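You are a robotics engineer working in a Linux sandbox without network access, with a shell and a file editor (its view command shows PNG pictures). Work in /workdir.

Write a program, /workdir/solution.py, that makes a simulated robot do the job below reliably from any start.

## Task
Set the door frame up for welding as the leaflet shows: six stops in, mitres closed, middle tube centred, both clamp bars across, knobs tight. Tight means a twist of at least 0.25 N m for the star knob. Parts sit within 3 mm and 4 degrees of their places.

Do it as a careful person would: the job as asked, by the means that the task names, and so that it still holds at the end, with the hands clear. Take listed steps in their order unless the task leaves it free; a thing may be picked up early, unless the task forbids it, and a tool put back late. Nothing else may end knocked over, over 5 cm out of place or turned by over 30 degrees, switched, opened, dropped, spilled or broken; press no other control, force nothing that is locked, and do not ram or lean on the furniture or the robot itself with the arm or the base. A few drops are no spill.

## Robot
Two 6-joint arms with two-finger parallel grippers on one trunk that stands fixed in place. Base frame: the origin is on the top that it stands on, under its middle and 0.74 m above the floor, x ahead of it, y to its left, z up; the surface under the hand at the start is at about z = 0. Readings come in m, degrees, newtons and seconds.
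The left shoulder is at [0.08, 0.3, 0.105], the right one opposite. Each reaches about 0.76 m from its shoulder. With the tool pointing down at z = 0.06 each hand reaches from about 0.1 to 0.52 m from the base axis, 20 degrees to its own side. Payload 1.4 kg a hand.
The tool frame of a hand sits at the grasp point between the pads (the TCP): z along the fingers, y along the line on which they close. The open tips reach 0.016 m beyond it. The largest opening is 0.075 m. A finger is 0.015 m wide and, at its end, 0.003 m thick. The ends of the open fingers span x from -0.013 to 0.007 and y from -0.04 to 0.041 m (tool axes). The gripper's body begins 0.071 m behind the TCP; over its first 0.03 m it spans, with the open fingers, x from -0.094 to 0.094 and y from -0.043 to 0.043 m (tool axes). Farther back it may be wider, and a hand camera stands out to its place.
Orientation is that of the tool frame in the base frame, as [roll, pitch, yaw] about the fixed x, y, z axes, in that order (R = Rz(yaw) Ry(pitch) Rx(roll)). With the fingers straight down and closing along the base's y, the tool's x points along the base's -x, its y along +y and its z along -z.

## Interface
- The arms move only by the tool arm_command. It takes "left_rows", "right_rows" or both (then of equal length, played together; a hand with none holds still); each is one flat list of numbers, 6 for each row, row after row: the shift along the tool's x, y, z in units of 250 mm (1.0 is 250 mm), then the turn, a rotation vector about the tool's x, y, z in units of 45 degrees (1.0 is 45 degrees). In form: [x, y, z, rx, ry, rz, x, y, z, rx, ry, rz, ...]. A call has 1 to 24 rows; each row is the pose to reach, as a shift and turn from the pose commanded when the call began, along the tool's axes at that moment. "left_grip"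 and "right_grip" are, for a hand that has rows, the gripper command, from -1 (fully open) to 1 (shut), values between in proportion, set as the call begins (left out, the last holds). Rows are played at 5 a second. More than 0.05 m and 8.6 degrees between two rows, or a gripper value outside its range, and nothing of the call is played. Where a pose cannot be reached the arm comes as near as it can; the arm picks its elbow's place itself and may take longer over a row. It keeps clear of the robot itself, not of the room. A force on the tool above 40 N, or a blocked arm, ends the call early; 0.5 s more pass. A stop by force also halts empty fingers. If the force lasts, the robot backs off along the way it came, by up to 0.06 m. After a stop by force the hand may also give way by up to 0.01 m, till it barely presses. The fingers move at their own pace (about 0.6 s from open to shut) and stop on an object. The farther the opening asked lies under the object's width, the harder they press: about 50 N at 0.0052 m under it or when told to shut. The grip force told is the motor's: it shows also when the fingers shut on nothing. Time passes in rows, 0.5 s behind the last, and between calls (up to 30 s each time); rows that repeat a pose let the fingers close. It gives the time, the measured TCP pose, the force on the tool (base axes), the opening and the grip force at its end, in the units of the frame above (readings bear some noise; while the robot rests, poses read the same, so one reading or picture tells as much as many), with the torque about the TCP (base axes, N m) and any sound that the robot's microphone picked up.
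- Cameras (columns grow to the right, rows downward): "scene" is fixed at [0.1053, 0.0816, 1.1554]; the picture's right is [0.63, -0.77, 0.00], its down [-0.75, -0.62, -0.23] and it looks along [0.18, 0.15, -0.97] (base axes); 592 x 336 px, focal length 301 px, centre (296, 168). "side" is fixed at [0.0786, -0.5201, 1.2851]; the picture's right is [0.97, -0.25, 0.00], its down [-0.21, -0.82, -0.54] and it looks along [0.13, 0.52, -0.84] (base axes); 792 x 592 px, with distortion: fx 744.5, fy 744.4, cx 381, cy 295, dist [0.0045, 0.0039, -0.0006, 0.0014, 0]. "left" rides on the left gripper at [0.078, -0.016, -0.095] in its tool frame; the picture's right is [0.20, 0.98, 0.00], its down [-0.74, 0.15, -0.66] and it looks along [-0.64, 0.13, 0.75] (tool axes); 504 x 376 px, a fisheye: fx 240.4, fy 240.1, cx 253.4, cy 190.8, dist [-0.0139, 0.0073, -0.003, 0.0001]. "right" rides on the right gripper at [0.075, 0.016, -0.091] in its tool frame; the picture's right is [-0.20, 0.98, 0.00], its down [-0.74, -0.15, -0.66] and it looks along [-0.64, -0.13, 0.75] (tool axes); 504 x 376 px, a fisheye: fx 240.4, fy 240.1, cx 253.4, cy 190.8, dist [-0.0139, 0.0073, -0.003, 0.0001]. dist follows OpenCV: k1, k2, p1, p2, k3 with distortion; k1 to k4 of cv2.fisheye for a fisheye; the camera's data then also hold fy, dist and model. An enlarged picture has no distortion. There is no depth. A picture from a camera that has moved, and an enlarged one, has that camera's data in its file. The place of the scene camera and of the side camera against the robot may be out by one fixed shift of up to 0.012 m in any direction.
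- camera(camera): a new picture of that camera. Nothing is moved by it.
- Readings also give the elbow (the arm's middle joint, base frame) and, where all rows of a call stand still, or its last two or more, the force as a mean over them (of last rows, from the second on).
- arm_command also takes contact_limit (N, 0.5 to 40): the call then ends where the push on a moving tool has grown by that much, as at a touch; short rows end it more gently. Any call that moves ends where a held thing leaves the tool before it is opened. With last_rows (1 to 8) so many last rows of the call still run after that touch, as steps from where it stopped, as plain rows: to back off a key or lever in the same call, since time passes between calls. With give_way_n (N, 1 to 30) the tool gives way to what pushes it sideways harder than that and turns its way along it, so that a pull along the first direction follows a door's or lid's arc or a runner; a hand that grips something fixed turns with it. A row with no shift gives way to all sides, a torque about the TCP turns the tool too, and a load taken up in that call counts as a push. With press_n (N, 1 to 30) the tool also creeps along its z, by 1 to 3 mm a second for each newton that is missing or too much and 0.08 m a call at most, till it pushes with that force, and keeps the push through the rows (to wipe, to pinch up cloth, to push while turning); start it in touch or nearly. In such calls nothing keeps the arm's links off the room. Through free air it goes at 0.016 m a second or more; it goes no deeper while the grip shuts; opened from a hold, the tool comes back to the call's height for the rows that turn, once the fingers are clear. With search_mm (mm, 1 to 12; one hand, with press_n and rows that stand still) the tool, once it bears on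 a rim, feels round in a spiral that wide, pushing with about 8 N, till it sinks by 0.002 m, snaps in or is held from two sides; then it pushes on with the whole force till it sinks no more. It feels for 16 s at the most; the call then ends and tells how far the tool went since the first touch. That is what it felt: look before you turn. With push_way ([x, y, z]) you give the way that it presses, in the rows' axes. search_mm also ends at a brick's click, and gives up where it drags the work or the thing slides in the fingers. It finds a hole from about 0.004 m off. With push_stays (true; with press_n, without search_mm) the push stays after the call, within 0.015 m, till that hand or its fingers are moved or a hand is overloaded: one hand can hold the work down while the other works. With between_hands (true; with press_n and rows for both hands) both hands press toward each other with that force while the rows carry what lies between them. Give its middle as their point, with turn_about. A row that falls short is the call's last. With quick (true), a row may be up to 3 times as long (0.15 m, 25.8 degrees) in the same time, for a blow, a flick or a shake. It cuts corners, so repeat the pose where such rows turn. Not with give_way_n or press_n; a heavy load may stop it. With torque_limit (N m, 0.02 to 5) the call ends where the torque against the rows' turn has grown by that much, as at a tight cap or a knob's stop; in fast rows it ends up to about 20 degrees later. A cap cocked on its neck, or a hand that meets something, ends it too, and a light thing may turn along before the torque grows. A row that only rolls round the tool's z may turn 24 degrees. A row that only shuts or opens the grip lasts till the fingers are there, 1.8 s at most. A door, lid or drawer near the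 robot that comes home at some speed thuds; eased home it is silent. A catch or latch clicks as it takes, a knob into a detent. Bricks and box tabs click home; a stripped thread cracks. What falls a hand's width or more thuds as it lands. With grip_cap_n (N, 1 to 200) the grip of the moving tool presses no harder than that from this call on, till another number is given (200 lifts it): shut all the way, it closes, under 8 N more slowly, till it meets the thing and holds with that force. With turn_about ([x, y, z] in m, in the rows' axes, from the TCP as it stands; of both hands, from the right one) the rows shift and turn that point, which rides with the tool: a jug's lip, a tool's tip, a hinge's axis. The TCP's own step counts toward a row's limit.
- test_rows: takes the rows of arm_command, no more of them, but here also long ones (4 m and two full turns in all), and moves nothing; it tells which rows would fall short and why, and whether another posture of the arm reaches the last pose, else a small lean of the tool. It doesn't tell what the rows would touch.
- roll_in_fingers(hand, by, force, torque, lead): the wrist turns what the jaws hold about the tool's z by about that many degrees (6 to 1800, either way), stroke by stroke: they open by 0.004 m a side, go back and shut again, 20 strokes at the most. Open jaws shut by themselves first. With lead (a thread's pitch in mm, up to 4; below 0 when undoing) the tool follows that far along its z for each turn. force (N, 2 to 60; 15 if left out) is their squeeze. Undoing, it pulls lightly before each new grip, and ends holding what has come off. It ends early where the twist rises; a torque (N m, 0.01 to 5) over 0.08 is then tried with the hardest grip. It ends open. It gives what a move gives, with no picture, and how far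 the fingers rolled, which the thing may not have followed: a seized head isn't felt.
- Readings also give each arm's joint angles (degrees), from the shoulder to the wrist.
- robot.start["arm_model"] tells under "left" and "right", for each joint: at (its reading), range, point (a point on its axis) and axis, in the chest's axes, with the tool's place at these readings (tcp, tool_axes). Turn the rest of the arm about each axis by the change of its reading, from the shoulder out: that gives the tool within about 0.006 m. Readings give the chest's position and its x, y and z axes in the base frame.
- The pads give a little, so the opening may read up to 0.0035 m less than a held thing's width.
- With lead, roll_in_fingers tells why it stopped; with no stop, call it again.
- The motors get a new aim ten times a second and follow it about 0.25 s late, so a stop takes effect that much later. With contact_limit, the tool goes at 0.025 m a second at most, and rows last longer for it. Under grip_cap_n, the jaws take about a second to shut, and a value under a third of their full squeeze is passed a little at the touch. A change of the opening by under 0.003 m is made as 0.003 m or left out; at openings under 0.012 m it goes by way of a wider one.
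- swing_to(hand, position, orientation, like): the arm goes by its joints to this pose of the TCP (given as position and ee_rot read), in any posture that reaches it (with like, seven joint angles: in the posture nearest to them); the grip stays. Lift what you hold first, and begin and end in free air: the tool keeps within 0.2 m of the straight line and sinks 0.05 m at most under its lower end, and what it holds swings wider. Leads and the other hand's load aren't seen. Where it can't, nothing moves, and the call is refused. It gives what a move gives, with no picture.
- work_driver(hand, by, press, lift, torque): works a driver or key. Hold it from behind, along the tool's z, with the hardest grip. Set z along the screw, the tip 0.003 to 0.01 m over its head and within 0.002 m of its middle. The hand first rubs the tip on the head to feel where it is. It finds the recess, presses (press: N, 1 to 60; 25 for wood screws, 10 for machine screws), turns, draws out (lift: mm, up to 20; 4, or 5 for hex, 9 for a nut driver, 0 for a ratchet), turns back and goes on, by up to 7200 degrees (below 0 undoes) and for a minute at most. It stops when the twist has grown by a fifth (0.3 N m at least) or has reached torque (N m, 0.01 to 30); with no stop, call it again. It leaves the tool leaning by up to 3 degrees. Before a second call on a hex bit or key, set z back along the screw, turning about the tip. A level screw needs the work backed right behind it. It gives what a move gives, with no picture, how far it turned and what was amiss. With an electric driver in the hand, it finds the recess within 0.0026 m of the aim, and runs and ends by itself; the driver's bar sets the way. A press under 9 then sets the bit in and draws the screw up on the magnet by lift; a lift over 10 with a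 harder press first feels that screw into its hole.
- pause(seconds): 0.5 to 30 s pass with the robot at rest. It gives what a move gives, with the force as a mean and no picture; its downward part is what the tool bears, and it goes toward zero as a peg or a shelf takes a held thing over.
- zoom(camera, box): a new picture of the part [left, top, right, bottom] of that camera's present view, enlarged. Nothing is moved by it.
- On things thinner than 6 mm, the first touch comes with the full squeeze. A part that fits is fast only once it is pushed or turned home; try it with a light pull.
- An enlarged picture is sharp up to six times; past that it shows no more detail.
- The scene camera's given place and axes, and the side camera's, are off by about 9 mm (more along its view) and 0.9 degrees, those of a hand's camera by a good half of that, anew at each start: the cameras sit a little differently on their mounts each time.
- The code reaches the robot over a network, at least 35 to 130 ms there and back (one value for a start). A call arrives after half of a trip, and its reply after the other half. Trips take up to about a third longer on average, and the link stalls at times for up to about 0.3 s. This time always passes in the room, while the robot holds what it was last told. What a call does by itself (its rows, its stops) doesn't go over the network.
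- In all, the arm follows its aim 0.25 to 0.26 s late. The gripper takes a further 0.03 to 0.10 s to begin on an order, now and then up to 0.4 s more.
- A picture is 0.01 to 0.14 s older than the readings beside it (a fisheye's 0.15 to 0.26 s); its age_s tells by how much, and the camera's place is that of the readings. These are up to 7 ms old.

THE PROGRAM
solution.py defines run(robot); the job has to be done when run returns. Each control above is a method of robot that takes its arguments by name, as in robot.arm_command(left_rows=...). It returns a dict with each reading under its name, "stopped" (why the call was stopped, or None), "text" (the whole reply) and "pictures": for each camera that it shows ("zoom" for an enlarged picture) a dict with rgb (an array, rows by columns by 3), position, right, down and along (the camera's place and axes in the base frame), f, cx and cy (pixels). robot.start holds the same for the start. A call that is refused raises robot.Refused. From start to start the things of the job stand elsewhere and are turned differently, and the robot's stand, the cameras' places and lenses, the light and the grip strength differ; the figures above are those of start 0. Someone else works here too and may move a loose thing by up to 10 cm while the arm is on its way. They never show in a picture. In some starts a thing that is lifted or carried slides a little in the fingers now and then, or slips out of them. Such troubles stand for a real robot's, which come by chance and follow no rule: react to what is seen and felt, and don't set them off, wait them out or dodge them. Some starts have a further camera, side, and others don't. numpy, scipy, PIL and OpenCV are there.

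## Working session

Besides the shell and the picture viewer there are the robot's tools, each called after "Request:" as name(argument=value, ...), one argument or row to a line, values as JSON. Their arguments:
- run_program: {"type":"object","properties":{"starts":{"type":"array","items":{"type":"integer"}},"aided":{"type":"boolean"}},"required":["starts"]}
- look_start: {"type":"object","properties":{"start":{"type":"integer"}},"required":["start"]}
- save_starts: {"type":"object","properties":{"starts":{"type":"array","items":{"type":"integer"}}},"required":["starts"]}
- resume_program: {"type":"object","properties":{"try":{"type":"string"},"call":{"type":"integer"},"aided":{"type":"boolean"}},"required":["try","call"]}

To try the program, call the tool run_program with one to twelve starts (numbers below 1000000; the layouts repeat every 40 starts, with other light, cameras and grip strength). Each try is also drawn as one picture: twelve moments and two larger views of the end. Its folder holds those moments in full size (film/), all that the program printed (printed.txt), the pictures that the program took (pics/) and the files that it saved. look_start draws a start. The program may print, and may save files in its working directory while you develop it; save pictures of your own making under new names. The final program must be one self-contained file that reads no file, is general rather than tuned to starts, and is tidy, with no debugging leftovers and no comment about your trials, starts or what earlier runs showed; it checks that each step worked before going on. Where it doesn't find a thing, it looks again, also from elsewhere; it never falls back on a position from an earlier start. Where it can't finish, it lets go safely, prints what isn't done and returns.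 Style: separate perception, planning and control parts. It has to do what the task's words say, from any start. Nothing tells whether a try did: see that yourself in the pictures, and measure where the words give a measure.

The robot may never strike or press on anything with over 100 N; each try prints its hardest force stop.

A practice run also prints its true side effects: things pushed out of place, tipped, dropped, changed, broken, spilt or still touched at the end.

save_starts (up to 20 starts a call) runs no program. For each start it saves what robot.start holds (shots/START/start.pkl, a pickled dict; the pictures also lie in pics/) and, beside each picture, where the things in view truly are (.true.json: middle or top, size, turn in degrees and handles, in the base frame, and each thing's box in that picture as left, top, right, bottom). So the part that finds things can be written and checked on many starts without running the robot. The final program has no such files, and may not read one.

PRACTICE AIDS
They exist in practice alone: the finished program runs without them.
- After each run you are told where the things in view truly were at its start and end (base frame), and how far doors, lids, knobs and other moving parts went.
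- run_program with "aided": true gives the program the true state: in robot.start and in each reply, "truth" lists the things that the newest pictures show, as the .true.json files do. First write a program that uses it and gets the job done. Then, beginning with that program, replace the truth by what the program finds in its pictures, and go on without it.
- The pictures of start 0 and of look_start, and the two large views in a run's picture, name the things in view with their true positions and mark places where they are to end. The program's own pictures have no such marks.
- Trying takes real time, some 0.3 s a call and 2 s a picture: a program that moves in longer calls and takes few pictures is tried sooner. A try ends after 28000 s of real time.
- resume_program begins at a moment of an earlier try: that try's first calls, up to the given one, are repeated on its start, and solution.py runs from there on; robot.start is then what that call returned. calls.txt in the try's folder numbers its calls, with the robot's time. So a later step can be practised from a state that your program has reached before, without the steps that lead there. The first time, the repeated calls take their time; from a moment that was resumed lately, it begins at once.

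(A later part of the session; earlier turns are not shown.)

```bash
cd /workdir && cat src/50_control.py
```

```text
# ======================================================================================
# Control
# ======================================================================================

class Stopped(Trouble):
    """The robot ended a move early."""


def fewest_joints(J, error, scatter):
    """Joint changes that take most of an error away, using no joint whose scatter costs more than it gains."""
    best = (np.inf, None)
    for used in itertools.product((False, True), repeat=6):
        part = J * used
        change = np.linalg.solve(part.T @ part + 0.5 * np.eye(6), part.T @ error)
        cost = ((error - part @ change) ** 2).sum() + 0.4 * ((part * scatter) ** 2).sum() + 0.1 * sum(used) + 0.5 * change @ change
        if any(used) and cost < best[0]:
            best = (cost, change)
    return best[1]


class Arm:
    """Drives one arm by its joints and makes up for their friction and backlash.

    A joint trails its command by a lag that depends on the way it last moved, and the link
    trails the motor by the backlash. Joint angles in and out of this class are the links'.
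    """
    LAG = np.array([[-0.42, -1.25, -1.40, -1.35, -1.0, -0.75], [0.42, 1.15, 0.90, 1.30, 1.0, 0.75]])
    BACKLASH = np.array([0.135, 0.07, 0.04, 0.07, 0.15, 0.065])
    BREAKAWAY = np.array([0.25, 0.35, 0.30, 0.35, 0.30, 0.25])      # what a pulse needs beyond the lag
    SCATTER = np.array([0.10, 0.20, 0.27, 0.20, 0.10, 0.10])        # how far a pulse misses its aim
    REST = 0.75                                                     # share of the lag kept at rest
    ROW_SHIFT, ROW_TURN = 0.042, np.radians(7.8)

    def __init__(self, robot, hand):
        self.robot, self.hand = robot, hand
        self.read, self.play = np.zeros(6), np.zeros(6)     # the motors' angles, and the links' against them
        self._take(robot.start)
        self.eye = View(robot.start['pictures'][hand])
        self.model = ArmModel(hand, inverse(self.read_pose) @ self.eye.given, self.permits)
        self.lag, self.breakaway = self.LAG.copy(), np.tile(self.BREAKAWAY, (2, 1))
        self.way, self.command = np.ones(6), self.read
        self.load = None            # the part in the fingers
        self.held = None            # its pose in the tool frame

    # ---- state

    def _take(self, reply):
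        rotation = Rotation.from_euler('xyz', reply[self.hand + '_ee_rot'], degrees=True).as_matrix()
        self.read_pose = pose(reply[self.hand + '_position'], rotation)
        read = joint_angles(self.hand, self.read_pose)
        if not np.isfinite(read).all():
            read = np.delete(np.array(reply[self.hand + '_joint angles'], float), 2)
        self.read, self.play = read, np.clip(self.play - 0.7 * (read - self.read), -self.BACKLASH, self.BACKLASH)
        self.width, self.twist = reply[self.hand + '_width'], abs(reply[self.hand + '_ft_torque'][2])

    @property
    def q(self):
        return self.read + self.play

    @property
    def tool(self):
        return self.model.tool(self.q)

    @property
    def load_pose(self):
        return self.tool @ self.held

    @property
    def holding(self):
        return self.load is not None and self.width > 0.006

    @property
    def parked(self):
        return abs(self.q - PARKED).max() < 4

    @property
    def fingers(self):
        return Body(finger_shape(round(self.width / MM)), self.tool)

    @staticmethod
    def _friction(q):
        """How the friction scales with the posture: the shoulder's grows with the reach."""
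        scale = np.ones(6)
        scale[1] = 0.5 + 0.66 * np.sin(np.radians(q[1])) + 0.35 * np.sin(np.radians(q[1] + q[2] - ELBOW_BEND))
        return np.maximum(scale, 0.5)

    def _command_for(self, q, share=1.0):
        return q + self.BACKLASH * self.way + share * np.where(self.way > 0, self.lag[1], self.lag[0]) * self._friction(q)

    # ---- calls

    def anchor(self):
        """Commands the arm to where it is, so that it is known from where the relative rows count."""
        q = self.command = np.clip(self.read, JOINT_MIN + 1, JOINT_MAX - 1)
        T = tool_pose(self.hand, q)
        with contextlib.suppress(self.robot.Refused):
            self._take(self.robot.swing_to(
                hand=self.hand, position=T[:3, 3].tolist(), like=np.insert(q, 2, 0).tolist(),
                orientation=Rotation.from_matrix(T[:3, :3]).as_euler('xyz', degrees=True).tolist()))

    def _rows(self, commands):
        steps = as_step(inverse(tool_pose(self.hand, self.command)) @ tool_pose(self.hand, commands))
        for before, rotation in zip(steps[:, 3:], steps[1:, 3:]):
            if norm(rotation - before) > np.pi:     # keeps the turns counting on past half a circle
                rotation -= 2 * np.pi * unit(rotation)
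        return {self.hand + '_rows': (steps / np.repeat([0.25, np.pi / 4], 3)).ravel().tolist()}

    def _send(self, commands, **options):
        """Plays joint commands as rows, split where a row or a call would be too long."""
        joints = [self.command]
        for q in np.clip(commands, JOINT_MIN + 0.3, JOINT_MAX - 0.3):
            for count in itertools.count(1):
                between = np.linspace(joints[-1], q, count + 1)
                T = tool_pose(self.hand, between)
                steps = as_step(inverse(T[:-1]) @ T[1:])
                if norm(steps[:, :3]).max() < self.ROW_SHIFT and norm(steps[:, 3:]).max() < self.ROW_TURN:
                    break
            joints += list(between[1:])
        joints = np.array(joints[1:])
        for batch in np.array_split(joints, -(-len(joints) // 18)):
            reply = self.robot.arm_command(**self._rows(batch), **options)
            self._take(reply)
            self.command = batch[-1]
            if reply['stopped'] or 'out of reach' in reply['text']:
                self.anchor()
            if reply['stopped']:
                raise Stopped(reply['stopped'])
            if 'would meet' in reply['text']:
                raise Trouble('the robot is in its own way')

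    def permits(self, path):
        """Asks the robot, without moving, whether it would let the arm go through some postures."""
        legs = np.diff(np.r_[[self.q], path], axis=0)
        lengths = abs(legs).max(1) + 1e-6
        counts = 1 + (lengths / lengths.sum() * (24 - len(legs))).astype(int)
        commands = np.concatenate([np.linspace(end - leg, end, count + 1)[1:] + np.clip(4 * leg, *1.3 * self.LAG)
                                   for end, leg, count in zip(path, legs, counts)])
        try:
            reply = self.robot.test_rows(**self._rows(np.clip(commands, JOINT_MIN + 1, JOINT_MAX - 1)))
        except self.robot.Refused:
            return True
        return 'would meet' not in reply['text']

    # ---- moves

    def follow(self, path, free=True, **options):
        """Moves through joint angles; in free air the joints' lags are learnt from the outcome."""
        last, command, commands, travel = self.q, self.command, [], np.zeros(6)
        for q in path:
            moving, before = abs(q - last) > 0.08, self.way
            self.way = np.where(moving, np.sign(q - last), self.way)
            if (self.way != before).any() or not commands:
                commands.append(np.where(moving & ((self.way != before) | (not commands)),
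                                         self._command_for(last, self.REST), command))
            command = np.where(moving, self._command_for(q), command)
            commands.append(command)
            travel = travel * (self.way == before) + moving * abs(q - last)
            last = np.where(moving, q, last)
        self._send(commands + [command], **options)
        self.play = np.where(travel > 0.6, -self.BACKLASH * self.way, self.play)
        if free:
            seen = (self.command - self.read) / self._friction(self.read)
            for joint in np.flatnonzero(travel > 0.8):
                side = int(self.way[joint] > 0)
                usual = self.LAG[side, joint]
                self.lag[side, joint] += 0.3 * (np.clip(seen[joint], usual - 0.8, usual + 0.8) - self.lag[side, joint])

    def move_to(self, tool, step=0.012, **options):
        self.follow(straight(self.model, self.tool, tool, step), **options)

    def rise(self):
        """Goes straight up to the hover, as far as the arm reaches."""
        path = self.model.solve(raised(self.tool, np.linspace(0, HOVER, 5)[1:]))
        self.follow(path[np.isfinite(path).all(1)])

    def angle_about(self, axis, tool):
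        """How far the tool has gone clockwise from a pose about the z of another."""
        return -heading((inverse(axis) @ self.tool @ inverse(tool) @ axis)[:3, 0])

    def circle(self, axis, tool, angle, step=4, **options):
        """Goes round the z of one pose until the tool stands clockwise by an angle from another."""
        now = self.angle_about(axis, tool)
        angles = np.linspace(now, angle, int(abs(angle - now) / step) + 2)[1:]
        path = self.model.solve(axis @ turn(Z, -angles) @ inverse(axis) @ tool)
        if not np.isfinite(path).all():
            raise Trouble('a place is out of reach')
        self.follow(path, **options)

    def nudge(self, change):
        """Moves joints by fractions of a degree: a short pulse breaks each loose, friction stops it."""
        before, moving = self.q, change != 0
        self.way = np.where(moving, np.sign(change), self.way)
        side, joints = (self.way > 0).astype(int), np.arange(6)
        rest = np.where(moving, self._command_for(before, self.REST), self.command)
        pulse = self._command_for(before + 1.2 * change) + self.way * self.breakaway[side, joints]
        after = self._command_for(before + change, self.REST)
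        self._send([rest, np.where(moving, pulse, rest), np.where(moving, after, rest)])
        short = (change - (self.q - before)) * self.way
        self.breakaway[side, joints] += moving * np.clip(0.6 * short, -0.15, 0.15)
        self.breakaway = np.clip(self.breakaway, -0.3, 0.9)

    def settle(self, target, point=None, shift=0.5 * MM, height=MM, lean=0.6, spin=0.4, rounds=20, sight=None):
        """Brings the tool to a pose, judged at a point that rides with it. Tells whether it got there.

        The function sight, if given, corrects the arm's model before the pose counts as reached.
        """
        point = target[:3, 3] if point is None else point
        scale, confirmed = np.array([shift, shift, height, lean, lean, spin]), sight is None
        for _ in range(rounds):
            wanted = target @ inverse(self.tool)
            here = apply(inverse(wanted), point[None])[0]
            error = np.r_[point - here, np.degrees(as_step(wanted)[3:])] / scale
            if max(norm(error[:2]), abs(error[2]), norm(error[3:5]), abs(error[5])) > 1:
                J = self.model.jacobian(self.q, here) / scale[:, None]
                self.nudge(np.clip(fewest_joints(J, error, self.SCATTER), -2, 2))
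                confirmed = sight is None
            elif confirmed:
                return True
            else:
                sight()
                confirmed = True
        return False

    def carry_to(self, at, step=0.012, **options):
        self.move_to(at @ inverse(self.held), step, **options)

    def settle_load(self, at, **precision):
        return self.settle(at @ inverse(self.held), at[:3, 3], **precision)

    def set_opening(self, opening, rows=4, **options):
        self._send([self.command] * rows, **{self.hand + '_grip': 1 - 2 * min(opening / FULL_OPENING, 1)}, **options)

    def grip(self, part, hold):
        """Shuts the fingers on a part, which they centre and turn to lie along them."""
        self.set_opening(0)
        self.load = part
        off = as_step(inverse(self.tool) @ part.pose @ hold.grasp)
        self.held = small_move(off * [1, 0, 1, 0, 1, 0]) @ inverse(hold.grasp)
        if abs(self.width + 1.5 * MM - hold.width) > 6 * MM:
            self.release(hold.opening, part.pose)
            raise Trouble(f'the fingers missed a {part.kind.name}')

    def release(self, opening, at):
        self.load.pose, self.load = at, None
        self.set_opening(opening)

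    # ---- pictures

    def look(self, points=None, margin=0):
        """A picture from the hand: the whole, or enlarged round some points."""
        camera = self.eye.camera = self.tool @ self.model.mount
        if points is None:
            picture = self.robot.camera(camera=self.hand)['pictures'][self.hand]
        else:
            pixels, border = self.eye.pixels(points), margin / self.eye.pixel_size(points).mean()
            low = np.clip(pixels.min(0) - border, 0, self.eye.size - 20)
            high = np.clip(pixels.max(0) + border, low + 20, self.eye.size)
            picture = self.robot.zoom(camera=self.hand, box=[*map(float, low), *map(float, high)])['pictures']['zoom']
        return View(picture, camera)


class FixedCamera:
    """Takes enlarged pictures with a camera that overlooks the table."""

    def __init__(self, robot, name):
        self.robot, self.name, self.eye = robot, name, View(robot.start['pictures'][name])

    def _zoom(self, corner, size):
        return self.robot.zoom(camera=self.name, box=np.r_[corner, corner + size].tolist())['pictures']['zoom']

    def overview(self, tiles=3):
        """A sharp picture of all that it sees."""
        whole, size = self.robot.camera(camera=self.name)['pictures'][self.name], self.eye.size / tiles
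        pictures = [self._zoom(corner * size, size) for corner in lattice(range(tiles), range(tiles))]
        return View(stitch(whole, pictures, tiles), self.eye.camera)

    def close_ups(self, points):
        """The sharpest pictures that it gives of some points, in tiles."""
        pixels, size = self.eye.pixels(points), self.eye.size / 6
        counts = np.minimum(np.ceil(np.ptp(pixels, axis=0) / size), 6).astype(int)
        first = np.clip((pixels.min(0) + pixels.max(0) - counts * size) / 2, 0, self.eye.size - counts * size)
        return [View(self._zoom(first + corner * size, size), self.eye.camera) for corner in lattice(*map(range, counts))]
```

```bash
cd /workdir && cat src/60_job.py; ps aux | grep python; ls -la tmp/tp_out.txt; cat tp.sh
```

```text
# ======================================================================================
# The job
# ======================================================================================

class Job:
    """Sets the frame up step by step; after each move, good or bad, it looks again and goes on from what it sees."""

    def __init__(self, robot):
        self.robot, self.world, self.camera = robot, None, None
        self.arms = {hand: Arm(robot, hand) for hand in HANDS}
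        self.models = {hand: arm.model for hand, arm in self.arms.items()}

    # ---- getting about

    def surroundings(self, arm):
        return Surroundings(self.world, self.models, arm.hand, arm.load)

    def travel(self, arm, q):
        """Takes one arm through the air to a posture, with the other one parked."""
        for other in self.arms.values():
            if other is not arm and q is not PARKED:
                self.park(other)
        points = hand_shape(arm.hand, round(arm.width / MM)).skin[::4]
        if arm.load:
            points = np.r_[points, apply(arm.held, arm.load.shape.skin[::2])]
        arm.model.fix = np.eye(4)
        arm.follow(plan_path(self.surroundings(arm), arm.q, q, points))

    def hover_over(self, arm, tool):
        arm.model.fix = np.eye(4)
        q = arm.model.solve(raised(tool, HOVER))
        if not np.isfinite(q).all():
            raise Trouble('a place is out of reach')
        self.travel(arm, q)

    def park(self, arm):
        if not arm.parked:
            self.travel(arm, PARKED)
            arm.anchor()

    # ---- looking

    def get_ready(self):
        """Folds the arms away, finds the plate and what stands round it, and calibrates both arms on the plate."""
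        rest = {hand: arm.q for hand, arm in self.arms.items()}
        for arm in self.arms.values():
            arm.anchor()
            arm.follow([TUCKED, np.r_[PARKED[0], TUCKED[1:]], PARKED])
        view = self.find_plate()
        view.camera = pose(self.camera_error()) @ view.camera
        self.world, self.camera.eye.camera = find_furniture(view), view.camera
        for hand, arm in self.arms.items():
            self.calibrate(arm, rest[hand])

    def find_plate(self):
        """Returns the view of a fixed camera that shows the plate."""
        for name in ('scene', 'scene', 'side'):
            if name in self.robot.start['pictures']:
                self.camera = FixedCamera(self.robot, name)
                view = self.camera.overview()
                self.world = find_furniture(view)
                if self.world:
                    return view
        raise Trouble('the plate was not found')

    def camera_error(self):
        """How far the plate lies from where the fixed camera puts it, by a hand that sees nearly all its holes."""
        plate = self.world.plate
        arm = min(self.arms.values(), key=lambda arm: norm(arm_foot(arm.hand) - plate.position))
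        for q in sorted(calibration_postures(self.surroundings(arm), plate, 0.07, 0), key=lambda q: abs(q[5])):
            self.travel(arm, q)
            view = arm.look(apply(plate.pose, HOLES), 0.08)
            eye = view.eye
            if match_holes(view, plate.pose, 0.11) >= len(HOLES) - 2:
                return (eye - view.eye) * [1, 1, 0]
        return np.zeros(3)

    def calibrate(self, arm, rest):
        world, sightings = self.world, []
        for attempt in range(3):
            for q in calibration_postures(self.surroundings(arm), world.plate, 0.035, attempt):
                self.travel(arm, q)
                view = arm.look(apply(world.plate.pose, HOLES), 0.015)
                if match_holes(view, world.plate.pose, 0.055) and align_on_plate([view], world, 3 * MM, 1)[1] > 0.4:
                    sightings.append((arm.q, view.camera))
            if len(sightings) >= 7 and calibrate(arm.model, sightings, rest) < 1:
                return
        raise Trouble(f'the {arm.hand} hand does not see the plate well enough')

    def survey(self):
        for arm in self.arms.values():
            self.park(arm)
        update_parts(self.camera.overview(), self.world, trunks(self.models), self.camera.close_ups)

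    def search(self, kind):
        """Looks over the table with the hands' cameras for a part that the fixed camera does not show."""
        world = self.world
        for arm, posture in itertools.product(self.arms.values(), SEARCH_POSTURES):
            try:
                self.travel(arm, posture)
            except NoWay:
                continue
            others, flat = [arm.fingers, world.plate, *trunks(self.models, arm.hand)], TableMap(arm.look(), world.table, 48)
            found = find_parts(flat, world, kind, 1, others, lambda points: [arm.look(points, 0.02)], 0.52)
            if found:
                world.parts += found
                return
        world.sought.add(kind)
        raise Trouble(f'a {kind.name} was not found')

    def sight_plate(self, arm, near):
        """Corrects the arm's model by what its camera sees of the plate round a pose."""
        if arm.load:
            arm.load.pose = arm.load_pose
        for radius, shift, swing, searches in ((0.085, 2.5 * MM, 0.5, 1), (0.13, 5 * MM, 1.2, 3)):
            view = arm.look(near[:3, 3] + at_height(ring(radius, 8), 0))
            fix, share = align_on_plate([view], self.world, shift, swing, [arm.fingers], searches)
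            if share > 0.35:
                arm.model.fix = fix @ arm.model.fix
                return
        raise Trouble('the plate does not show')

    def sight_part(self, arm, part):
        """Finds a part under the hand again. One that lies on the table corrects the arm's model."""
        if self.world.is_over_plate(part):
            self.sight_plate(arm, part.pose)
        view, others = arm.look(part.corners, 0.02), [arm.fingers, *self.world.bodies(part)]
        spread = [4 * MM, 4 * MM, 5 * MM, 6, 6, 4] if part.perched else [4 * MM, 4 * MM, 3 * MM, 0, 0, 3]
        found, share = fit_any_way(part, [view], spread, others, searches=3)
        if share < 0.4:
            self.world.parts.remove(part)
            self.world.empty_places.append(part.position)
            raise Trouble(f'a {part.kind.name} is not where it was seen')
        shift = np.r_[(part.position - found[:3, 3])[:2], part.bottom - Body(part.shape, found).bottom]
        shift = pose(shift * (not part.perched))
        change = as_step(inverse(part.pose) @ shift @ found)
        arm.model.fix, part.pose = shift @ arm.model.fix, shift @ found
        if norm(change[:3]) > 6 * MM or norm(change[3:]) > 0.2:
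            raise Trouble(f'a {part.kind.name} lies otherwise than it seemed')

    def sight_load(self, arm):
        """Finds how the held part sits in the fingers, where it may have slid."""
        part = arm.load
        part.pose = arm.load_pose
        view, fits = arm.look(part.corners, 0.012), []
        for slide, swing in ((2.5 * MM, 2), (6 * MM, 8)):
            spread = [slide, 0.8 * MM, slide, 0.5, swing, 0.5]
            fits.append(fit_any_way(part, [view], spread, [arm.fingers], arm.tool[:3, :3], searches=3))
            if fits[0][1] > 0.55:
                break
        found, share = max(fits, key=lambda fit: fit[1])
        if share < 0.35 or found[:3, 1] @ part.pose[:3, 1] < 0.5:
            raise Trouble(f'the {part.kind.name} does not show in the fingers as it should')
        part.pose, arm.held = found, inverse(arm.tool) @ found

    # ---- picking up and putting down

    def come_down(self, arm, tool, slack):
        for height in (0.022, 0):
            arm.move_to(raised(tool, height))
            arm.settle(raised(tool, height), shift=slack, height=1.5 * MM + height, lean=1.2, spin=1, rounds=8)

    def pick_up(self, arm, hold):
        part = hold.site.part
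        twin = inverse(part.pose) @ hold.at
        arm.set_opening(hold.opening, rows=1)
        self.hover_over(arm, hold.tool)
        self.sight_part(arm, part)
        part.pose = part.pose @ twin
        self.come_down(arm, part.pose @ hold.grasp, (hold.opening - hold.width) / 8)
        arm.grip(part, hold)

    def put_down(self, arm, hold):
        """Sets the load down on the table from the hover over it. A finger that is under it is drawn out, and it tips."""
        part, finger_under = arm.load, abs(hold.tool[2, 1]) > 0.7
        with contextlib.suppress(Trouble):
            self.sight_load(arm)
        arm.carry_to(raised(hold.at, 0.01))
        arm.settle_load(raised(hold.at, 0.01), shift=3 * MM, height=2 * MM, lean=1.2, spin=2, rounds=3)
        arm.carry_to(raised(hold.at, -4 * MM - BRINK_ROOM * finger_under), 3 * MM, free=False)
        arm.release(hold.opening, hold.at)
        if finger_under:
            self.world.parts.remove(part)
            arm.move_to(arm.tool @ pose(-0.03 * Z), 6 * MM, free=False)

    def carry(self, start, goal):
        """Takes a part to the table or into a seat; if that fails, back to where it came from."""
        arm = self.arms[start.hand]
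        self.pick_up(arm, start)
        try:
            arm.rise()
            self.hover_over(arm, goal.tool)
            if goal.site.seat:
                self.lower_into(arm, goal)
            else:
                self.put_down(arm, goal)
        except Trouble:
            self.world.failures.append((goal.hand, goal.tool))
            if arm.holding:
                retreat = plan_retreat(self.world, self.models, start)
                self.hover_over(arm, retreat.tool)
                self.put_down(arm, retreat)
            raise

    def rake(self, rake):
        """Pulls a part along the table with the shut fingers."""
        arm, shift = self.arms[rake.hand], (rake.end - rake.start)[:3, 3]
        arm.set_opening(0)
        self.hover_over(arm, rake.start)
        if unhidden(rake.part, [arm.look()], [arm.fingers]) > 0.6:
            self.sight_part(arm, rake.part)
        self.come_down(arm, rake.start, 2 * MM)
        arm.move_to(rake.end, 6 * MM, free=False)
        arm.move_to(pose(4 * MM * (Z - unit(shift))) @ rake.end, free=False)
        self.world.parts.remove(rake.part)

    # ---- seating

    def guide(self, arm, at, slack):
        """Settles the load at a pose over the plate by sight."""
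        spin = np.degrees(0.4 * arm.load.kind.leeway / arm.load.shape.reach)
        arm.settle_load(at, shift=slack, height=1.2 * MM, spin=spin, sight=lambda: self.sight_plate(arm, at))

    def sink(self, arm, seat):
        """Lowers the load into a seat stage by stage. Tells whether it got down, or landed on something."""
        kind = arm.load.kind
        for index, stage in enumerate(kind.stages):
            at = seat @ pose(stage)
            arm.carry_to(at, 4 * MM, free=index == 0)
            if index and arm.load_pose[2, 3] - max(at[2, 3], seat[2, 3]) > {STOP: 8, KNOB: 6}.get(kind, 3.2) * MM:
                return False
            if index == 0 or kind.slack < 4 * MM:
                self.guide(arm, at, kind.slack if index else 0.5 * MM)
        return True

    def lower_into(self, arm, hold):
        """Brings the load from the hover into its seat, trying a little to the sides if it lands on something."""
        name, seat = arm.load.kind.name, between_neighbours(self.world, arm.load, hold.at)
        for x, y in ((0, 0), (0, 0), (1.2, 0), (-1.2, 0), (0, 1.2), (0, -1.2), (2.4, 0), (-2.4, 0)):
            self.sight_load(arm)
            if (abs(as_step(arm.held @ hold.grasp)) > [0.015, 1, 0.007, 1, 0.2, 1]).any():
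                raise Trouble(f'a {name} has slid too far in the fingers')
            self.sight_plate(arm, hold.at)
            if self.sink(arm, seat @ pose([x * MM, y * MM, 0])):
                return
            arm.carry_to(raised(hold.at, HOVER))
        raise Trouble(f'a {name} does not go into its place')

    def grip_in_seat(self, start, goal):
        """Grips a part that lies about in its seat; the shutting fingers set it right sideways."""
        arm, part = self.arms[start.hand], start.site.part
        arm.set_opening(start.opening, rows=1)
        self.hover_over(arm, start.tool)
        self.sight_plate(arm, goal.at)
        self.come_down(arm, start.tool, (start.opening - start.width) / 8)
        part.pose = goal.at @ pose((inverse(goal.at) @ start.at)[0, 3] * X)
        arm.settle(part.pose @ start.grasp, shift=0.8 * MM, height=1.5 * MM, spin=0.3, sight=lambda: self.sight_plate(arm, goal.at))
        arm.grip(part, start)

    def press_home(self, arm, hold):
        """Pushes a part that has been let go with one of the open fingers, so that it lines up on its stops."""
        tool, way = arm.tool, (hold.opening - hold.width) / 2 + hold.site.kind.press
        arm.move_to(pose(way * hold.at[:3, 1]) @ tool, 3 * MM, free=False)
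        arm.move_to(tool)

    def stroke(self, arm, axis, tool):
        """Turns the knob on by one stroke from a tool pose. Tells whether it is tight."""
        while True:
            try:
                arm.circle(axis, tool, KNOB_STROKE, free=False, torque_limit=0.55)
                stopped = False
            except Stopped:
                stopped = True
            if stopped or arm.twist > 0.3:
                arm.circle(axis, tool, arm.angle_about(axis, tool) + KNOB_PROBE, free=False)
                if arm.twist > 0.5:
                    return True
            if not stopped or arm.angle_about(axis, tool) > KNOB_STROKE - KNOB_PROBE:
                return False

    def screw_on(self, arm, hold):
        """Winds the knob in the fingers down its stud, stroke by stroke, until it is tight. Returns the last stroke's angle."""
        knob, tool = arm.load, raised(hold.at @ inverse(arm.held), 5 * MM * (not arm.load.seat))
        knob.seat = hold.site.seat
        for _ in range(28):
            if self.stroke(arm, hold.at, tool):
                self.world.tight.add(knob.seat)
                return arm.angle_about(hold.at, tool)
            arm.release(KNOB_OPENING, hold.at)
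            tool = hold.tool
            arm.circle(hold.at, tool, 0, step=7)
            arm.settle(tool, shift=1.5 * MM, height=1.5 * MM, lean=1, spin=3, rounds=4)
            arm.grip(knob, hold)
        knob.seat = None
        raise Trouble('a knob does not get tight')

    def move(self, start, goal):
        """Takes a part from one place to the next, or sets it right where it is."""
        arm, part, seat = self.arms[start.hand], start.site.part, goal.site.seat
        step = as_step(inverse(start.tool) @ goal.tool)
        if seat and part.kind is KNOB and part.seat:
            goal.site.part = part
            self.grip_in_seat(goal, goal)
        elif seat and (part.seat or part.kind is KNOB) and norm(step[:3]) < 7 * MM and norm(step[3:]) < 0.12:
            self.grip_in_seat(start, goal)
            self.guide(arm, goal.at @ pose(part.kind.stages[-1]), part.kind.slack)
        else:
            part.seat = None
            self.carry(start, goal)
        if seat:
            turned = self.screw_on(arm, goal) if part.kind is KNOB else 0
            arm.release(goal.opening, goal.at @ turn(Z, -turned))
            part.seat = seat
            self.world.settings[part.kind, seat] += 1
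            if part.kind.press:
                self.press_home(arm, goal)

    # ---- the whole

    def let_go(self):
        """Sets down what a hand still holds, opens it and lifts it clear."""
        for arm in self.arms.values():
            if arm.parked:
                continue
            with contextlib.suppress(Trouble):
                if arm.holding:
                    for _ in range(int(Body(arm.load.shape, arm.load_pose).bottom / 0.006) + 1):
                        aim = raised(arm.tool, -0.009)
                        arm.move_to(aim, free=False)
                        if arm.tool[2, 3] - aim[2, 3] > 0.006:
                            break
            with contextlib.suppress(Trouble):
                if arm.holding:
                    arm.release(arm.width + 0.014, arm.load_pose)
                elif arm.load:
                    self.world.parts.remove(arm.load)
                arm.load = None
                arm.rise()

    def step(self):
        """Looks, and does the next thing. Tells whether there was one."""
        self.survey()
        action = plan_next(self.world, self.models)
        if isinstance(action, Kind):
            self.search(action)
        elif action:
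            first = (action.hand, action.start) if isinstance(action, Rake) else (action[0].hand, action[0].tool)
            self.world.failures.append(first)
            self.rake(action) if isinstance(action, Rake) else self.move(*action)
            self.world.failures.pop()
            self.arms[first[0]].rise()
        return bool(action)

    def work(self):
        troubles = collections.Counter()
        for _ in range(120):
            try:
                if not self.step():
                    break
            except Trouble as trouble:
                print(f'Looking again: {trouble}.')
                self.let_go()
                troubles[str(trouble)] += 1
                if troubles[str(trouble)] >= (2 if 'not found' in str(trouble) else 8):
                    break
        for arm in self.arms.values():
            with contextlib.suppress(Trouble):
                self.park(arm)


def what_is_left(world):
    """What is not done, in words."""
    left = []
    for kind, _ in STEPS:
        left += [f'no {kind.name} at {name}' for name in world.open_seats(kind)]
        for part in world.of_kind(kind):
            if part.seat and kind is KNOB and part.seat not in world.tight:
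                left.append(f'the knob on {part.seat} is not tight')
            elif part.seat and kind is not KNOB and world.misfit(part) > 3 * MM:
                left.append(f'the {kind.name} at {part.seat} is out of place')
    return left


def run(robot):
    job = Job(robot)
    try:
        job.get_ready()
    except Trouble as trouble:
        print(f'Nothing is done: {trouble}.')
        return
    job.work()
    left = what_is_left(job.world)
    print('Not done: ' + '; '.join(left) + '.' if left else 'The door frame is set up.')
agent     9775  0.0  0.0   4320  2688 ?        S    20:27   0:00 grep python
-rw-r--r-- 1 agent agent 0 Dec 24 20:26 tmp/tp_out.txt
#!/bin/sh
cd /workdir; python3 dev/tplan.py $(seq 0 2 38) > tmp/pa0.txt 2>&1 &
python3 dev/tplan.py $(seq 1 2 39) > tmp/pa1.txt 2>&1; wait; cat tmp/pa0.txt tmp/pa1.txt | sort -n > tmp/plan_all.txt
grep -E "FAIL|NOPATH|RAKE|MISS|Error|line" tmp/plan_all.txt | sed -E 's/ [slhmk][LR][0-9]+\/[0-9]+( |$)/ /g; s/ [slhmk][LR][0-9]+\/[0-9]+( |$)/ /g' | cut -c1-220
```

```bash
cd /workdir && cat dev/debug.py; for r in 036_start33 036_start34 036_start4; do echo == $r; grep -n -B4 "not where it was seen" runs/$r/log.txt | cut -c1-200; done
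```

```text
# ---- development hooks
import pickle, time, traceback, builtins
np.set_printoptions(linewidth=200, suppress=True, precision=2)
_LOG = open('log.txt', 'w'); _S = dict(n=0, depth=0, t=0., calls=0, job=None, ims=[], sheet=0)
def log(*a):
    builtins.print('%5.0f %4d' % (_S['t'], _S['calls']), ' ' * _S['depth'], *a, file=_LOG, flush=True)
def print(*a):
    log('PRINT', *a); builtins.print(*a); _S['prints'] = _S.get('prints', 0) + 1
    if _S['prints'] > _S.get('maxprints', 12): raise SystemExit
def _st(T):
    s = as_step(T); return np.r_[s[:3] * 1e3, np.degrees(s[3:])].round(1)
def _wrap(cls, name, before=None, after=None):
    f = getattr(cls, name)
    def g(self, *a, **k):
        if before: log(name, before(self, *a, **k))
        _S['depth'] += 1
        try: r = f(self, *a, **k)
        finally: _S['depth'] -= 1
        if after: log(name, '->', after(self, r, *a, **k))
        return r
    setattr(cls, name, g)
def _overlay(view, body, others, size=300):
    P = view.pixels(visible_marks(body, view, others)[0]); k = size / view.size.max()
    im = np.zeros((size, size, 3), np.uint8); r = cv2.resize(view.rgb[:, :, ::-1], None, fx=k, fy=k, interpolation=cv2.INTER_AREA); im[:r.shape[0], :r.shape[1]] = r[:size, :size]
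    for p in (P + .5) * k - .5: cv2.circle(im, tuple((p * 16).round().astype(int).tolist()), 8, (0, 0, 255), -1, cv2.LINE_AA, 4)
    return im
def _flush():
    ims = _S['ims']
    if not ims: return
    ims += [ims[0] * 0] * (-len(ims) % 5)
    cv2.imwrite('sheet%02d.jpg' % _S['sheet'], np.vstack([np.hstack(ims[i:i + 5]) for i in range(0, len(ims), 5)])); _S['sheet'] += 1; _S['ims'] = []
_fit = fit_body
def fit_body(body, views, spread, others=(), *a, **k):
    p, s = _fit(body, views, spread, others, *a, **k); _S['share'] = s
    if views[0].size.max() < 600 and _S.get('ready') and not _S.get('quiet'):
        name = getattr(getattr(body, 'kind', None), 'name', 'plate'); _S['n'] += 1
        log('fit#%d' % _S['n'], name, 'share %.2f' % s, 'moved', np.r_[(p[:3, 3] - body.position) * 1e3, _st(p @ inverse(body.pose))[3:]].round(1))
        im = _overlay(views[0], Body(body.shape, p), others); cv2.putText(im, '%d %.2f' % (_S['n'], s), (3, 14), 0, .5, (255, 0, 0), 2); _S['ims'].append(im)
        if len(_S['ims']) == 20: _flush()
    return p, s
def _take_after(self, reply, f=Arm._take):
    f(self, reply); _S['t'] = reply.get('time', 0); self.reply = reply
    for k in reply:
        if 'out of reach' in k: log('SHORT', k, reply[k])
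    if reply.get('stopped'): log('STOPPED', reply['stopped'])
    for line in reply.get('text', '').split('\n'):
        if 'sound' in line or 'heard' in line: log('SOUND', line[:200])
Arm._take = _take_after
def _err(arm, T): return 'err', np.r_[(arm.tool - T)[:3, 3] * 1e3, _st(arm.tool @ inverse(T))[3:]].round(1), 'F', arm.reply[arm.hand + '_force']
def _fmt(t): return ' '.join(map(str, t))
_wrap(Arm, 'move_to', after=lambda s, r, T, *a, **k: _fmt(_err(s, T)))
_wrap(Arm, 'settle', after=lambda s, r, T, *a, **k: _fmt((r, *_err(s, T))))
_wrap(Arm, 'set_opening', after=lambda s, r, o, *a, **k: '%.1f w %.1f' % (o * 1e3, s.width * 1e3))
def _h(s, h): return '%s %s %s at %s lean %d gap %d q %s' % (h.hand, h.site.kind.name, h.site.seat, (h.at[:3, 3] * 1e3).round(), angle_between(h.tool[:3, 2], -Z), round((h.opening - h.width) * 1e3), s.models[h.hand].solve(h.tool).round())
_wrap(Job, 'move', before=lambda s, a, b: _h(s, a) + ' ==> ' + _h(s, b))
_wrap(Job, 'sink', before=lambda *a: '', after=lambda s, r, *a: r)
def _parts(s, *a): return ' '.join('%s%s%s' % (p.kind.name.replace(' ', '')[:5], (p.position * 1e3).round().astype(int).tolist(), '+' if p.seat else '') for p in s.world.parts) + ' n=%d' % len(s.world.parts)
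def _seated(s):
    out = []
    for p in s.world.parts:
        if p.seat and p.kind is not STOP:
            seat = s.world.seat_pose(p.kind, p.seat); T = p.pose @ p.kind.twins; T = T[(T[:, :3, 0] @ seat[:3, 0]).argmax()]
            e = np.r_[(inverse(s.world.plate.pose) @ T)[:2, 3] * 1e3, _st(inverse(seat) @ T)[5]]
            out.append('%s(%.1f %.1f %.1f|%.1f)' % (p.kind.name[:3], *e, misfit(p.kind, p.pose, seat) * 1e3))
    return ' '.join(out)
def _loose(s): return ' '.join('%s%s' % (p.kind.name.replace(' ', '')[:5], (p.position * 1e3).round().astype(int).tolist()) for p in s.world.parts if not p.seat)
def _surveyed(s, r):
    now = _loose(s); before = _S.get('loose', ''); _S['loose'] = now
    new = ' '.join(x for x in now.replace(', ', ',').split() if x not in before.replace(', ', ',').split())
    _save(s)
    return 'n=%d new: %s seated: %s' % (len(s.world.parts), new, _seated(s))
_wrap(Job, 'survey', after=_surveyed)
_KINDS = {k.name: k for k, _ in STEPS}
def _save(job, extra=None):
    w = job.world; fix = lambda d: {k: v for k, v in d.items() if isinstance(v, (np.ndarray, float, int, str, type(None)))}
    st = dict(extra=extra, scene=job.camera.eye.camera, settings={(k.name, n): v for (k, n), v in w.settings.items()}, more=dict(tight=w.tight, failures=w.failures, empty_places=w.empty_places), table=w.table, furn={n: getattr(w, n) and getattr(w, n).pose for n in ('plate', 'rack', 'leaflet', 'wall')},
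              parts=[(p.kind.name, fix(vars(p))) for p in w.parts], pics={n: dict(v.picture, rgb=v.rgb.shape) for n, v in [('scene', job.camera.eye)] + [(h, a.eye) for h, a in job.arms.items()]},
              arms={h: (fix(vars(a)), fix(vars(a.model)), a.load and w.parts.index(a.load)) for h, a in job.arms.items()})
    pickle.dump(st, open('ck_%d.pkl' % _S['calls'], 'wb'))
def _restore(robot, blob, calls):
    import base64; st = pickle.loads(base64.b64decode(blob)); _S.update(calls=calls, ready=1)
    start = dict(robot.start); start['pictures'] = {n: dict(p, rgb=np.zeros(p['rgb'], np.uint8)) for n, p in st['pics'].items()}
    for h in HANDS:
        for k, v in (('_position', [.4, 0, .1]), ('_ee_rot', [180, 0, 180]), ('_width', 0), ('_ft_torque', [0, 0, 0]), ('_joint angles', [0] * 7)): start.setdefault(h + k, v)
    robot.start = start; job = Job(robot); job.camera = FixedCamera(robot, 'scene'); job.camera.eye.camera = st['scene']; w = job.world = World(st['furn']['plate']); w.table = st['table']
    vars(w).update(st['more']); w.settings.update({(_KINDS[k], n): v for (k, n), v in st['settings'].items()})
    for n, shape in (('rack', RACK), ('leaflet', LEAFLET), ('wall', WALL)):
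        if st['furn'][n] is not None: setattr(w, n, Body(shape, st['furn'][n]))
    for name, d in st['parts']: w.parts.append(Part(_KINDS[name], d['pose'])); vars(w.parts[-1]).update(d)
    for h, (a, m, load) in st['arms'].items():
        arm = job.arms[h]; vars(arm).update(a); vars(arm.model).update(m); arm.load = None if load is None else w.parts[load]
    return job, st['extra']
_so = Job.screw_on
def _screw(self, arm, hold):
    _save(self, dict(hand=hold.hand, at=hold.at, grasp=hold.grasp, width=hold.width, opening=hold.opening)); log('screw_on', arm.q, _st(inverse(hold.at) @ arm.load_pose)); return _so(self, arm, hold)
Job.screw_on = _screw
_DATA = []
_pl = Arm._send
def _play(self, commands, **k):
    r0, c0 = self.read, self.command
    try: _pl(self, commands, **k)
    finally: _DATA.append((self.hand, self.load and self.load.kind.name, _S.get('in'), r0, c0, self.read, self.command, self.way.copy(), np.array(commands)[-3:]))
Arm._send = _play
def _tag(name):
    f = getattr(Arm, name)
    def g(self, *a, **k):
        _S['in'] = name + ('' if k.get('free', True) else '!')
        try: return f(self, *a, **k)
        finally: _S['in'] = None
    setattr(Arm, name, g)
_tag('follow'); _tag('nudge')
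_wrap(Job, 'get_ready', after=lambda s, r: (_S.update(ready=1), _fmt((s.world.plate.position, _parts(s))))[1])
_wrap(Job, 'stroke', after=lambda s, r, arm, axis, tool: _fmt((r, 'angle %.0f twist %.2f w %.1f' % (arm.angle_about(axis, tool), arm.twist, arm.width * 1e3))))
_wrap(Job, 'rake', before=lambda s, r: _fmt((r.hand, r.part.kind.name, (r.start[:3, 3] * 1e3).round(), (r.end[:3, 3] * 1e3).round())))
_wrap(Job, 'grip_in_seat', before=lambda *a: '')
_wrap(Job, 'camera_error', after=lambda s, r: r * 1e3)
_wrap(Arm, 'anchor', after=lambda s, r: _fmt((s.hand, s.command - s.read, s.reply.get('stopped'))))
def _permits(self, path, f=Arm.permits):
    r = f(self, path); c = _S.setdefault('perm', [0, 0]); c[int(r)] += 1; return r
Arm.permits = _permits
_pn = plan_next
def plan_next(*a):
    _S['perm'] = [0, 0]; t0 = time.process_time(); r = _pn(*a)
    if sum(_S['perm']) or time.process_time() - t0 > 3: log('planned, search refused/ok', _S['perm'], 'cpu %.0f' % (time.process_time() - t0))
    return r
_wrap(Job, 'search', before=lambda s, k: k.name)
_TN = dict(zip((k for k, _ in STEPS), ('round stop', 'long frame tube', 'short frame tube', 'middle tube', 'clamp bar', 'star knob')))
def _versus(job, part, T):
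    if not _S.get('truth'): return ''
    P = job.world.plate; true_plate = np.r_[(P.position[:2] / .05).round() * .05, PLATE_TOP]; L = inverse(P.pose) @ T
    c = [(norm(t['centre'] - true_plate - L[:3, 3]), t) for t in _S['truth'] if t['name'] == _TN[part.kind]]
    if not c: return ''
    t = min(c, key=lambda e: e[0])[1]; d = t['centre'] - true_plate - L[:3, 3]
    return d * 1e3, (t['yaw'] - heading(L[:3, 0]) + 45) % 90 - 45, L
def _guided(job, r, arm, at, slack):
    v = _versus(job, arm.load, arm.load_pose)
    if not v: return ''
    Rt = (inverse(job.world.plate.pose) @ arm.tool)[:3, :3]
    return 'TRUTH %s %s true-believed %s yaw %.1f tool %s at %s lean %d' % (arm.hand, arm.load.kind.name.replace(' ', '_'), v[0].round(1), v[1], (v[0] @ Rt).round(1), (v[2][:3, 3] * 1e3).round(1), angle_between(arm.tool[:3, 2], -Z))
_wrap(Job, 'guide', after=_guided)
_co = TableMap.colour_of
def _colour_of(self, part, *a):
    c = _co(self, part, *a); _S.setdefault('seatc', []).append('%s%.0f/%.0f' % (part.kind.name[0], 100 * _S['share'], 100 * c)); return c
TableMap.colour_of = _colour_of
_up = update_parts
def update_parts(*a):
    _S.update(quiet=1, seatc=[]); _up(*a); _S['quiet'] = 0; log('seats', *_S['seatc'])
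_cal = calibrate
def calibrate(model, sightings, rest):
    e = _cal(model, sightings, rest); log('calibrate', model.hand, len(sightings), '%.2f' % e, model.zero, model.foot[:3, 3] * 1e3); return e
class _Robot:
    def __init__(self, r): self._r = r
    def __getattr__(self, n):
        v = getattr(self._r, n)
        if n in ('start', 'Refused'): return v
        def g(*a, **k):
            _S['calls'] += 1; r = v(*a, **k)
            if r.get('pictures'): _S['truth'] = r.get('truth'); _S['pic'] = r['pictures']
            return r
        return g
_run = run
def run(robot):
    t0 = time.time()
    try: globals().get('_resume', _run)(_Robot(robot))
    except SystemExit: log('exit')
    except Exception: log(traceback.format_exc()); builtins.print(traceback.format_exc()[-600:])
    log('END real %.0f cpu %.0f' % (time.time() - t0, time.process_time())); _flush(); pickle.dump(_DATA, open('moves.pkl', 'wb'))
== 036_start33
163-  524  534  survey -> n=15 new:  seated: 
164-  524  534  move left stop None at [262. 534.  12.] lean 35 gap 16 q [-77.  22. 116.  53.  57.  73.] ==> left stop B4 at [427. 318.  30.] lean 55 gap 16 q [-23.  16. 114.  40.  36. -75.]
165-  529  535   set_opening -> 40.0 w 40.0
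166-  535  538   fit#33 stop share 0.34 moved [-4.6  6.   2.8  0.   0.   0.4]
167:  535  538  PRINT Looking again: a stop is not where it was seen.
--
187-  593  609  survey -> n=15 new: stop[125,524,12] seated: 
188-  593  609  move left stop None at [125. 524.  12.] lean 35 gap 16 q [-111.    6.  137.   48.   58.   72.] ==> left stop B4 at [427. 318.  30.] lean 55 gap 16 q [-23.  16. 114.  40.  36. -75.]
189-  599  610   set_opening -> 40.0 w 39.8
190-  603  612   fit#36 stop share 0.17 moved [-5.3 -3.1 -1.3  0.   0.   0.1]
191:  603  612  PRINT Looking again: a stop is not where it was seen.
== 036_start34
126-  532  613  planned, search refused/ok [1, 24] cpu 3
127-  532  613  move left stop None at [ 234. -290.   13.] lean 35 gap 16 q [ 74.  57.  46.  39.  84. -17.] ==> left stop None at [180. 440.  20.] lean 45 gap 16 q [  4.  -6. 153.  49. 130. -65.]
128-  543  614   set_opening -> 40.0 w 39.6
129-  558  619   fit#26 stop share 0.32 moved [ 2.3  1.6  2.6 -0.   0.   1.9]
130:  558  619  PRINT Looking again: a stop is not where it was seen.
--
134-  574  671  planned, search refused/ok [7, 25] cpu 4
135-  574  671  move right stop None at [ 235. -290.   13.] lean 11 gap 16 q [-20. -20. 147.  51.  79.  66.] ==> right stop None at [ 420. -100.   12.] lean 0 gap 16 q [ 34.  37.  79.  63.  90. -58.]
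136-  589  672   set_opening -> 40.0 w 39.6
137-  596  675   fit#27 stop share 0.33 moved [-0.8 -0.3  0.9 -0.   0.  -1.1]
138:  596  675  PRINT Looking again: a stop is not where it was seen.
== 036_start4
435- 1165  932   fit#91 clamp bar share 0.13 moved [-6.4 -2.  -1.1  0.   0.   0.6]
436- 1165  932   fit#92 clamp bar share 0.16 moved [-1.  -1.7 -0.3  0.   0.   1.4]
437- 1165  932   fit#93 clamp bar share 0.13 moved [-5.9 -3.6 -0.9  0.   0.   0.6]
438- 1165  932   fit#94 clamp bar share 0.16 moved [-1.2 -0.2 -0.9  0.   0.   1.1]
439: 1165  932  PRINT Looking again: a clamp bar is not where it was seen.
--
599- 1687 1209  survey -> n=15 new:  seated: lon(-53.0 0.2 -0.1|0.4) sho(-1.1 102.2 0.1|1.3) sho(-0.8 -101.3 0.4|1.1) cla(-0.5 50.4 0.4|0.9) sta(0.1 -49.4 29.6|0.9) lon(53.3 0.6 -0.0|0.7) mid(-0.8 -0.
600- 1687 1209  move left star knob None at [ 327. -122.   14.] lean 20 gap 16 q [ 57.  47.  60.  55.  77. -36.] ==> left star knob the left stud at [342. 304.  71.] lean 20 gap 16 q [  3.  -2. 114.  
601- 1691 1210   set_opening -> 52.0 w 51.8
602- 1704 1214   fit#115 star knob share 0.19 moved [ 0.3 -4.  -3.3  0.   0.   0.5]
603: 1704 1214  PRINT Looking again: a star knob is not where it was seen.
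```

```bash
cd /workdir && cat > tmp/tiles.py <<'E'
import sys, cv2, numpy as np
out=[]
for a in sys.argv[2:]:
    r,n=a.split(':'); n=int(n)
    im=cv2.imread('runs/%s/sheet%02d.jpg'%(r,(n-1)//20)); k=(n-1)%20
    t=im[k//5*300:k//5*300+300,k%5*300:k%5*300+300]
    out.append(cv2.resize(t,None,fx=1.4,fy=1.4,interpolation=cv2.INTER_CUBIC))
while len(out)%3: out.append(out[0]*0)
cv2.imwrite(sys.argv[1],np.vstack([np.hstack(out[i:i+3]) for i in range(0,len(out),3)]))
E
python3 tmp/tiles.py tmp/t.png 036_start33:33 036_start33:36 036_start34:26 036_start34:27 036_start4:91 036_start4:115; sed -n 158,200p runs/036_start33/log.txt | cut -c1-180
```

```text
  513  515    move_to -> err [ 1.6 -0.8  8.2 -0.2 -0.7  0.1] F [1.0, 2.8, 7.0]
  513  515   sink -> True
  514  516   set_opening -> 40.0 w 40.0
  524  520   anchor -> left [ 0.04  0.12 -0.15  0.13  0.09 -0.06] None
  524  534   seats s87/100 s85/100 s73/100 s74/100 s77/100
  524  534  survey -> n=15 new:  seated: 
  524  534  move left stop None at [262. 534.  12.] lean 35 gap 16 q [-77.  22. 116.  53.  57.  73.] ==> left stop B4 at [427. 318.  30.] lean 55 gap 16 q [-23.  16. 114.  40.  36.
  529  535   set_opening -> 40.0 w 40.0
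  535  538   fit#33 stop share 0.34 moved [-4.6  6.   2.8  0.   0.   0.4]
  535  538  PRINT Looking again: a stop is not where it was seen.
  543  542   anchor -> left [-0.01  0.1  -0.09  0.09  0.08 -0.11] None
  543  557   seats s87/100 s83/100 s75/100 s75/100 s2/0 s78/100
  543  557  survey -> n=15 new: stop[250,541,12] seated: 
  543  576  planned, search refused/ok [0, 19] cpu 9
  543  576  move left stop None at [250. 541.  12.] lean 0 gap 16 q [-44.  14. 113.  53.  91. -70.] ==> left stop None at [120. 540.  12.] lean 0 gap 16 q [-89.  -2. 131.  51.  91.
  558  577   set_opening -> 40.0 w 40.0
  565  580   fit#34 stop share 0.67 moved [-1.8  5.1  2.2  0.   0.  -0.3]
  567  581   move_to -> err [ 0.9 -1.5  0.2 -0.2  0.2 -0.1] F [0.3, -0.8, 2.1]
  567  581   settle -> True err [ 0.9 -1.5  0.2 -0.2  0.2 -0.1] F [0.3, -0.8, 2.1]
  568  582   move_to -> err [ 0.3 -0.9 -0.4 -0.2  0.2 -0.2] F [1.3, -1.2, 1.1]
  568  582   settle -> True err [ 0.3 -0.9 -0.4 -0.2  0.2 -0.2] F [1.3, -1.2, 1.1]
  570  583   set_opening -> 0.0 w 22.8
  580  587   fit#35 stop share 0.71 moved [ 1.2  0.2  0.1  0.  -0.6 -0.5]
  582  588   move_to -> err [-0.1 -2.1 -0.6 -0.2  0.1 -0.2] F [-0.2, 0.0, 0.4]
  582  588   settle -> True err [-0.1 -2.1 -0.6 -0.2  0.1 -0.2] F [-0.2, 0.0, 0.4]
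  584  589   move_to -> err [-0.7 -3.1  8.3 -0.3  0.1 -0. ] F [-0.5, -1.8, 11.2]
  585  590   set_opening -> 40.0 w 39.6
  593  594   anchor -> left [ 0.01  0.13 -0.16  0.13 -0.12 -0.09] None
  593  609   seats s88/100 s83/100 s73/100 s77/100 s3/0 s78/100
  593  609  survey -> n=15 new: stop[125,524,12] seated: 
  593  609  move left stop None at [125. 524.  12.] lean 35 gap 16 q [-111.    6.  137.   48.   58.   72.] ==> left stop B4 at [427. 318.  30.] lean 55 gap 16 q [-23.  16. 114.  40
  599  610   set_opening -> 40.0 w 39.8
  603  612   fit#36 stop share 0.17 moved [-5.3 -3.1 -1.3  0.   0.   0.1]
  603  612  PRINT Looking again: a stop is not where it was seen.
  610  615   anchor -> left [-0.07  0.17 -0.2   0.13  0.09 -0.06] None
  610  630   seats s88/100 s84/100 s72/100 s76/100 s2/0 s76/100
  610  630  survey -> n=15 new: clamp[502,311,6] stop[125,529,12] seated: 
  610  651  planned, search refused/ok [4, 17] cpu 2
  610  651  move left stop None at [125. 529.  12.] lean 35 gap 16 q [-110.   10.  134.   50.   58.   69.] ==> left stop B4 at [427. 318.  30.] lean 55 gap 16 q [-23.  16. 114.  40
  618  652   set_opening -> 40.0 w 39.8
  622  654   fit#37 stop share 0.78 moved [-6.3  5.4  3.9  0.   0.   0.1]
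  624  655   move_to -> err [ 1.4 -1.   0.3 -0.2  0.  -0.4] F [1.4, -0.2, 1.7]
  624  655   settle -> True err [ 1.4 -1.   0.3 -0.2  0.  -0.4] F [1.4, -0.2, 1.7]
```

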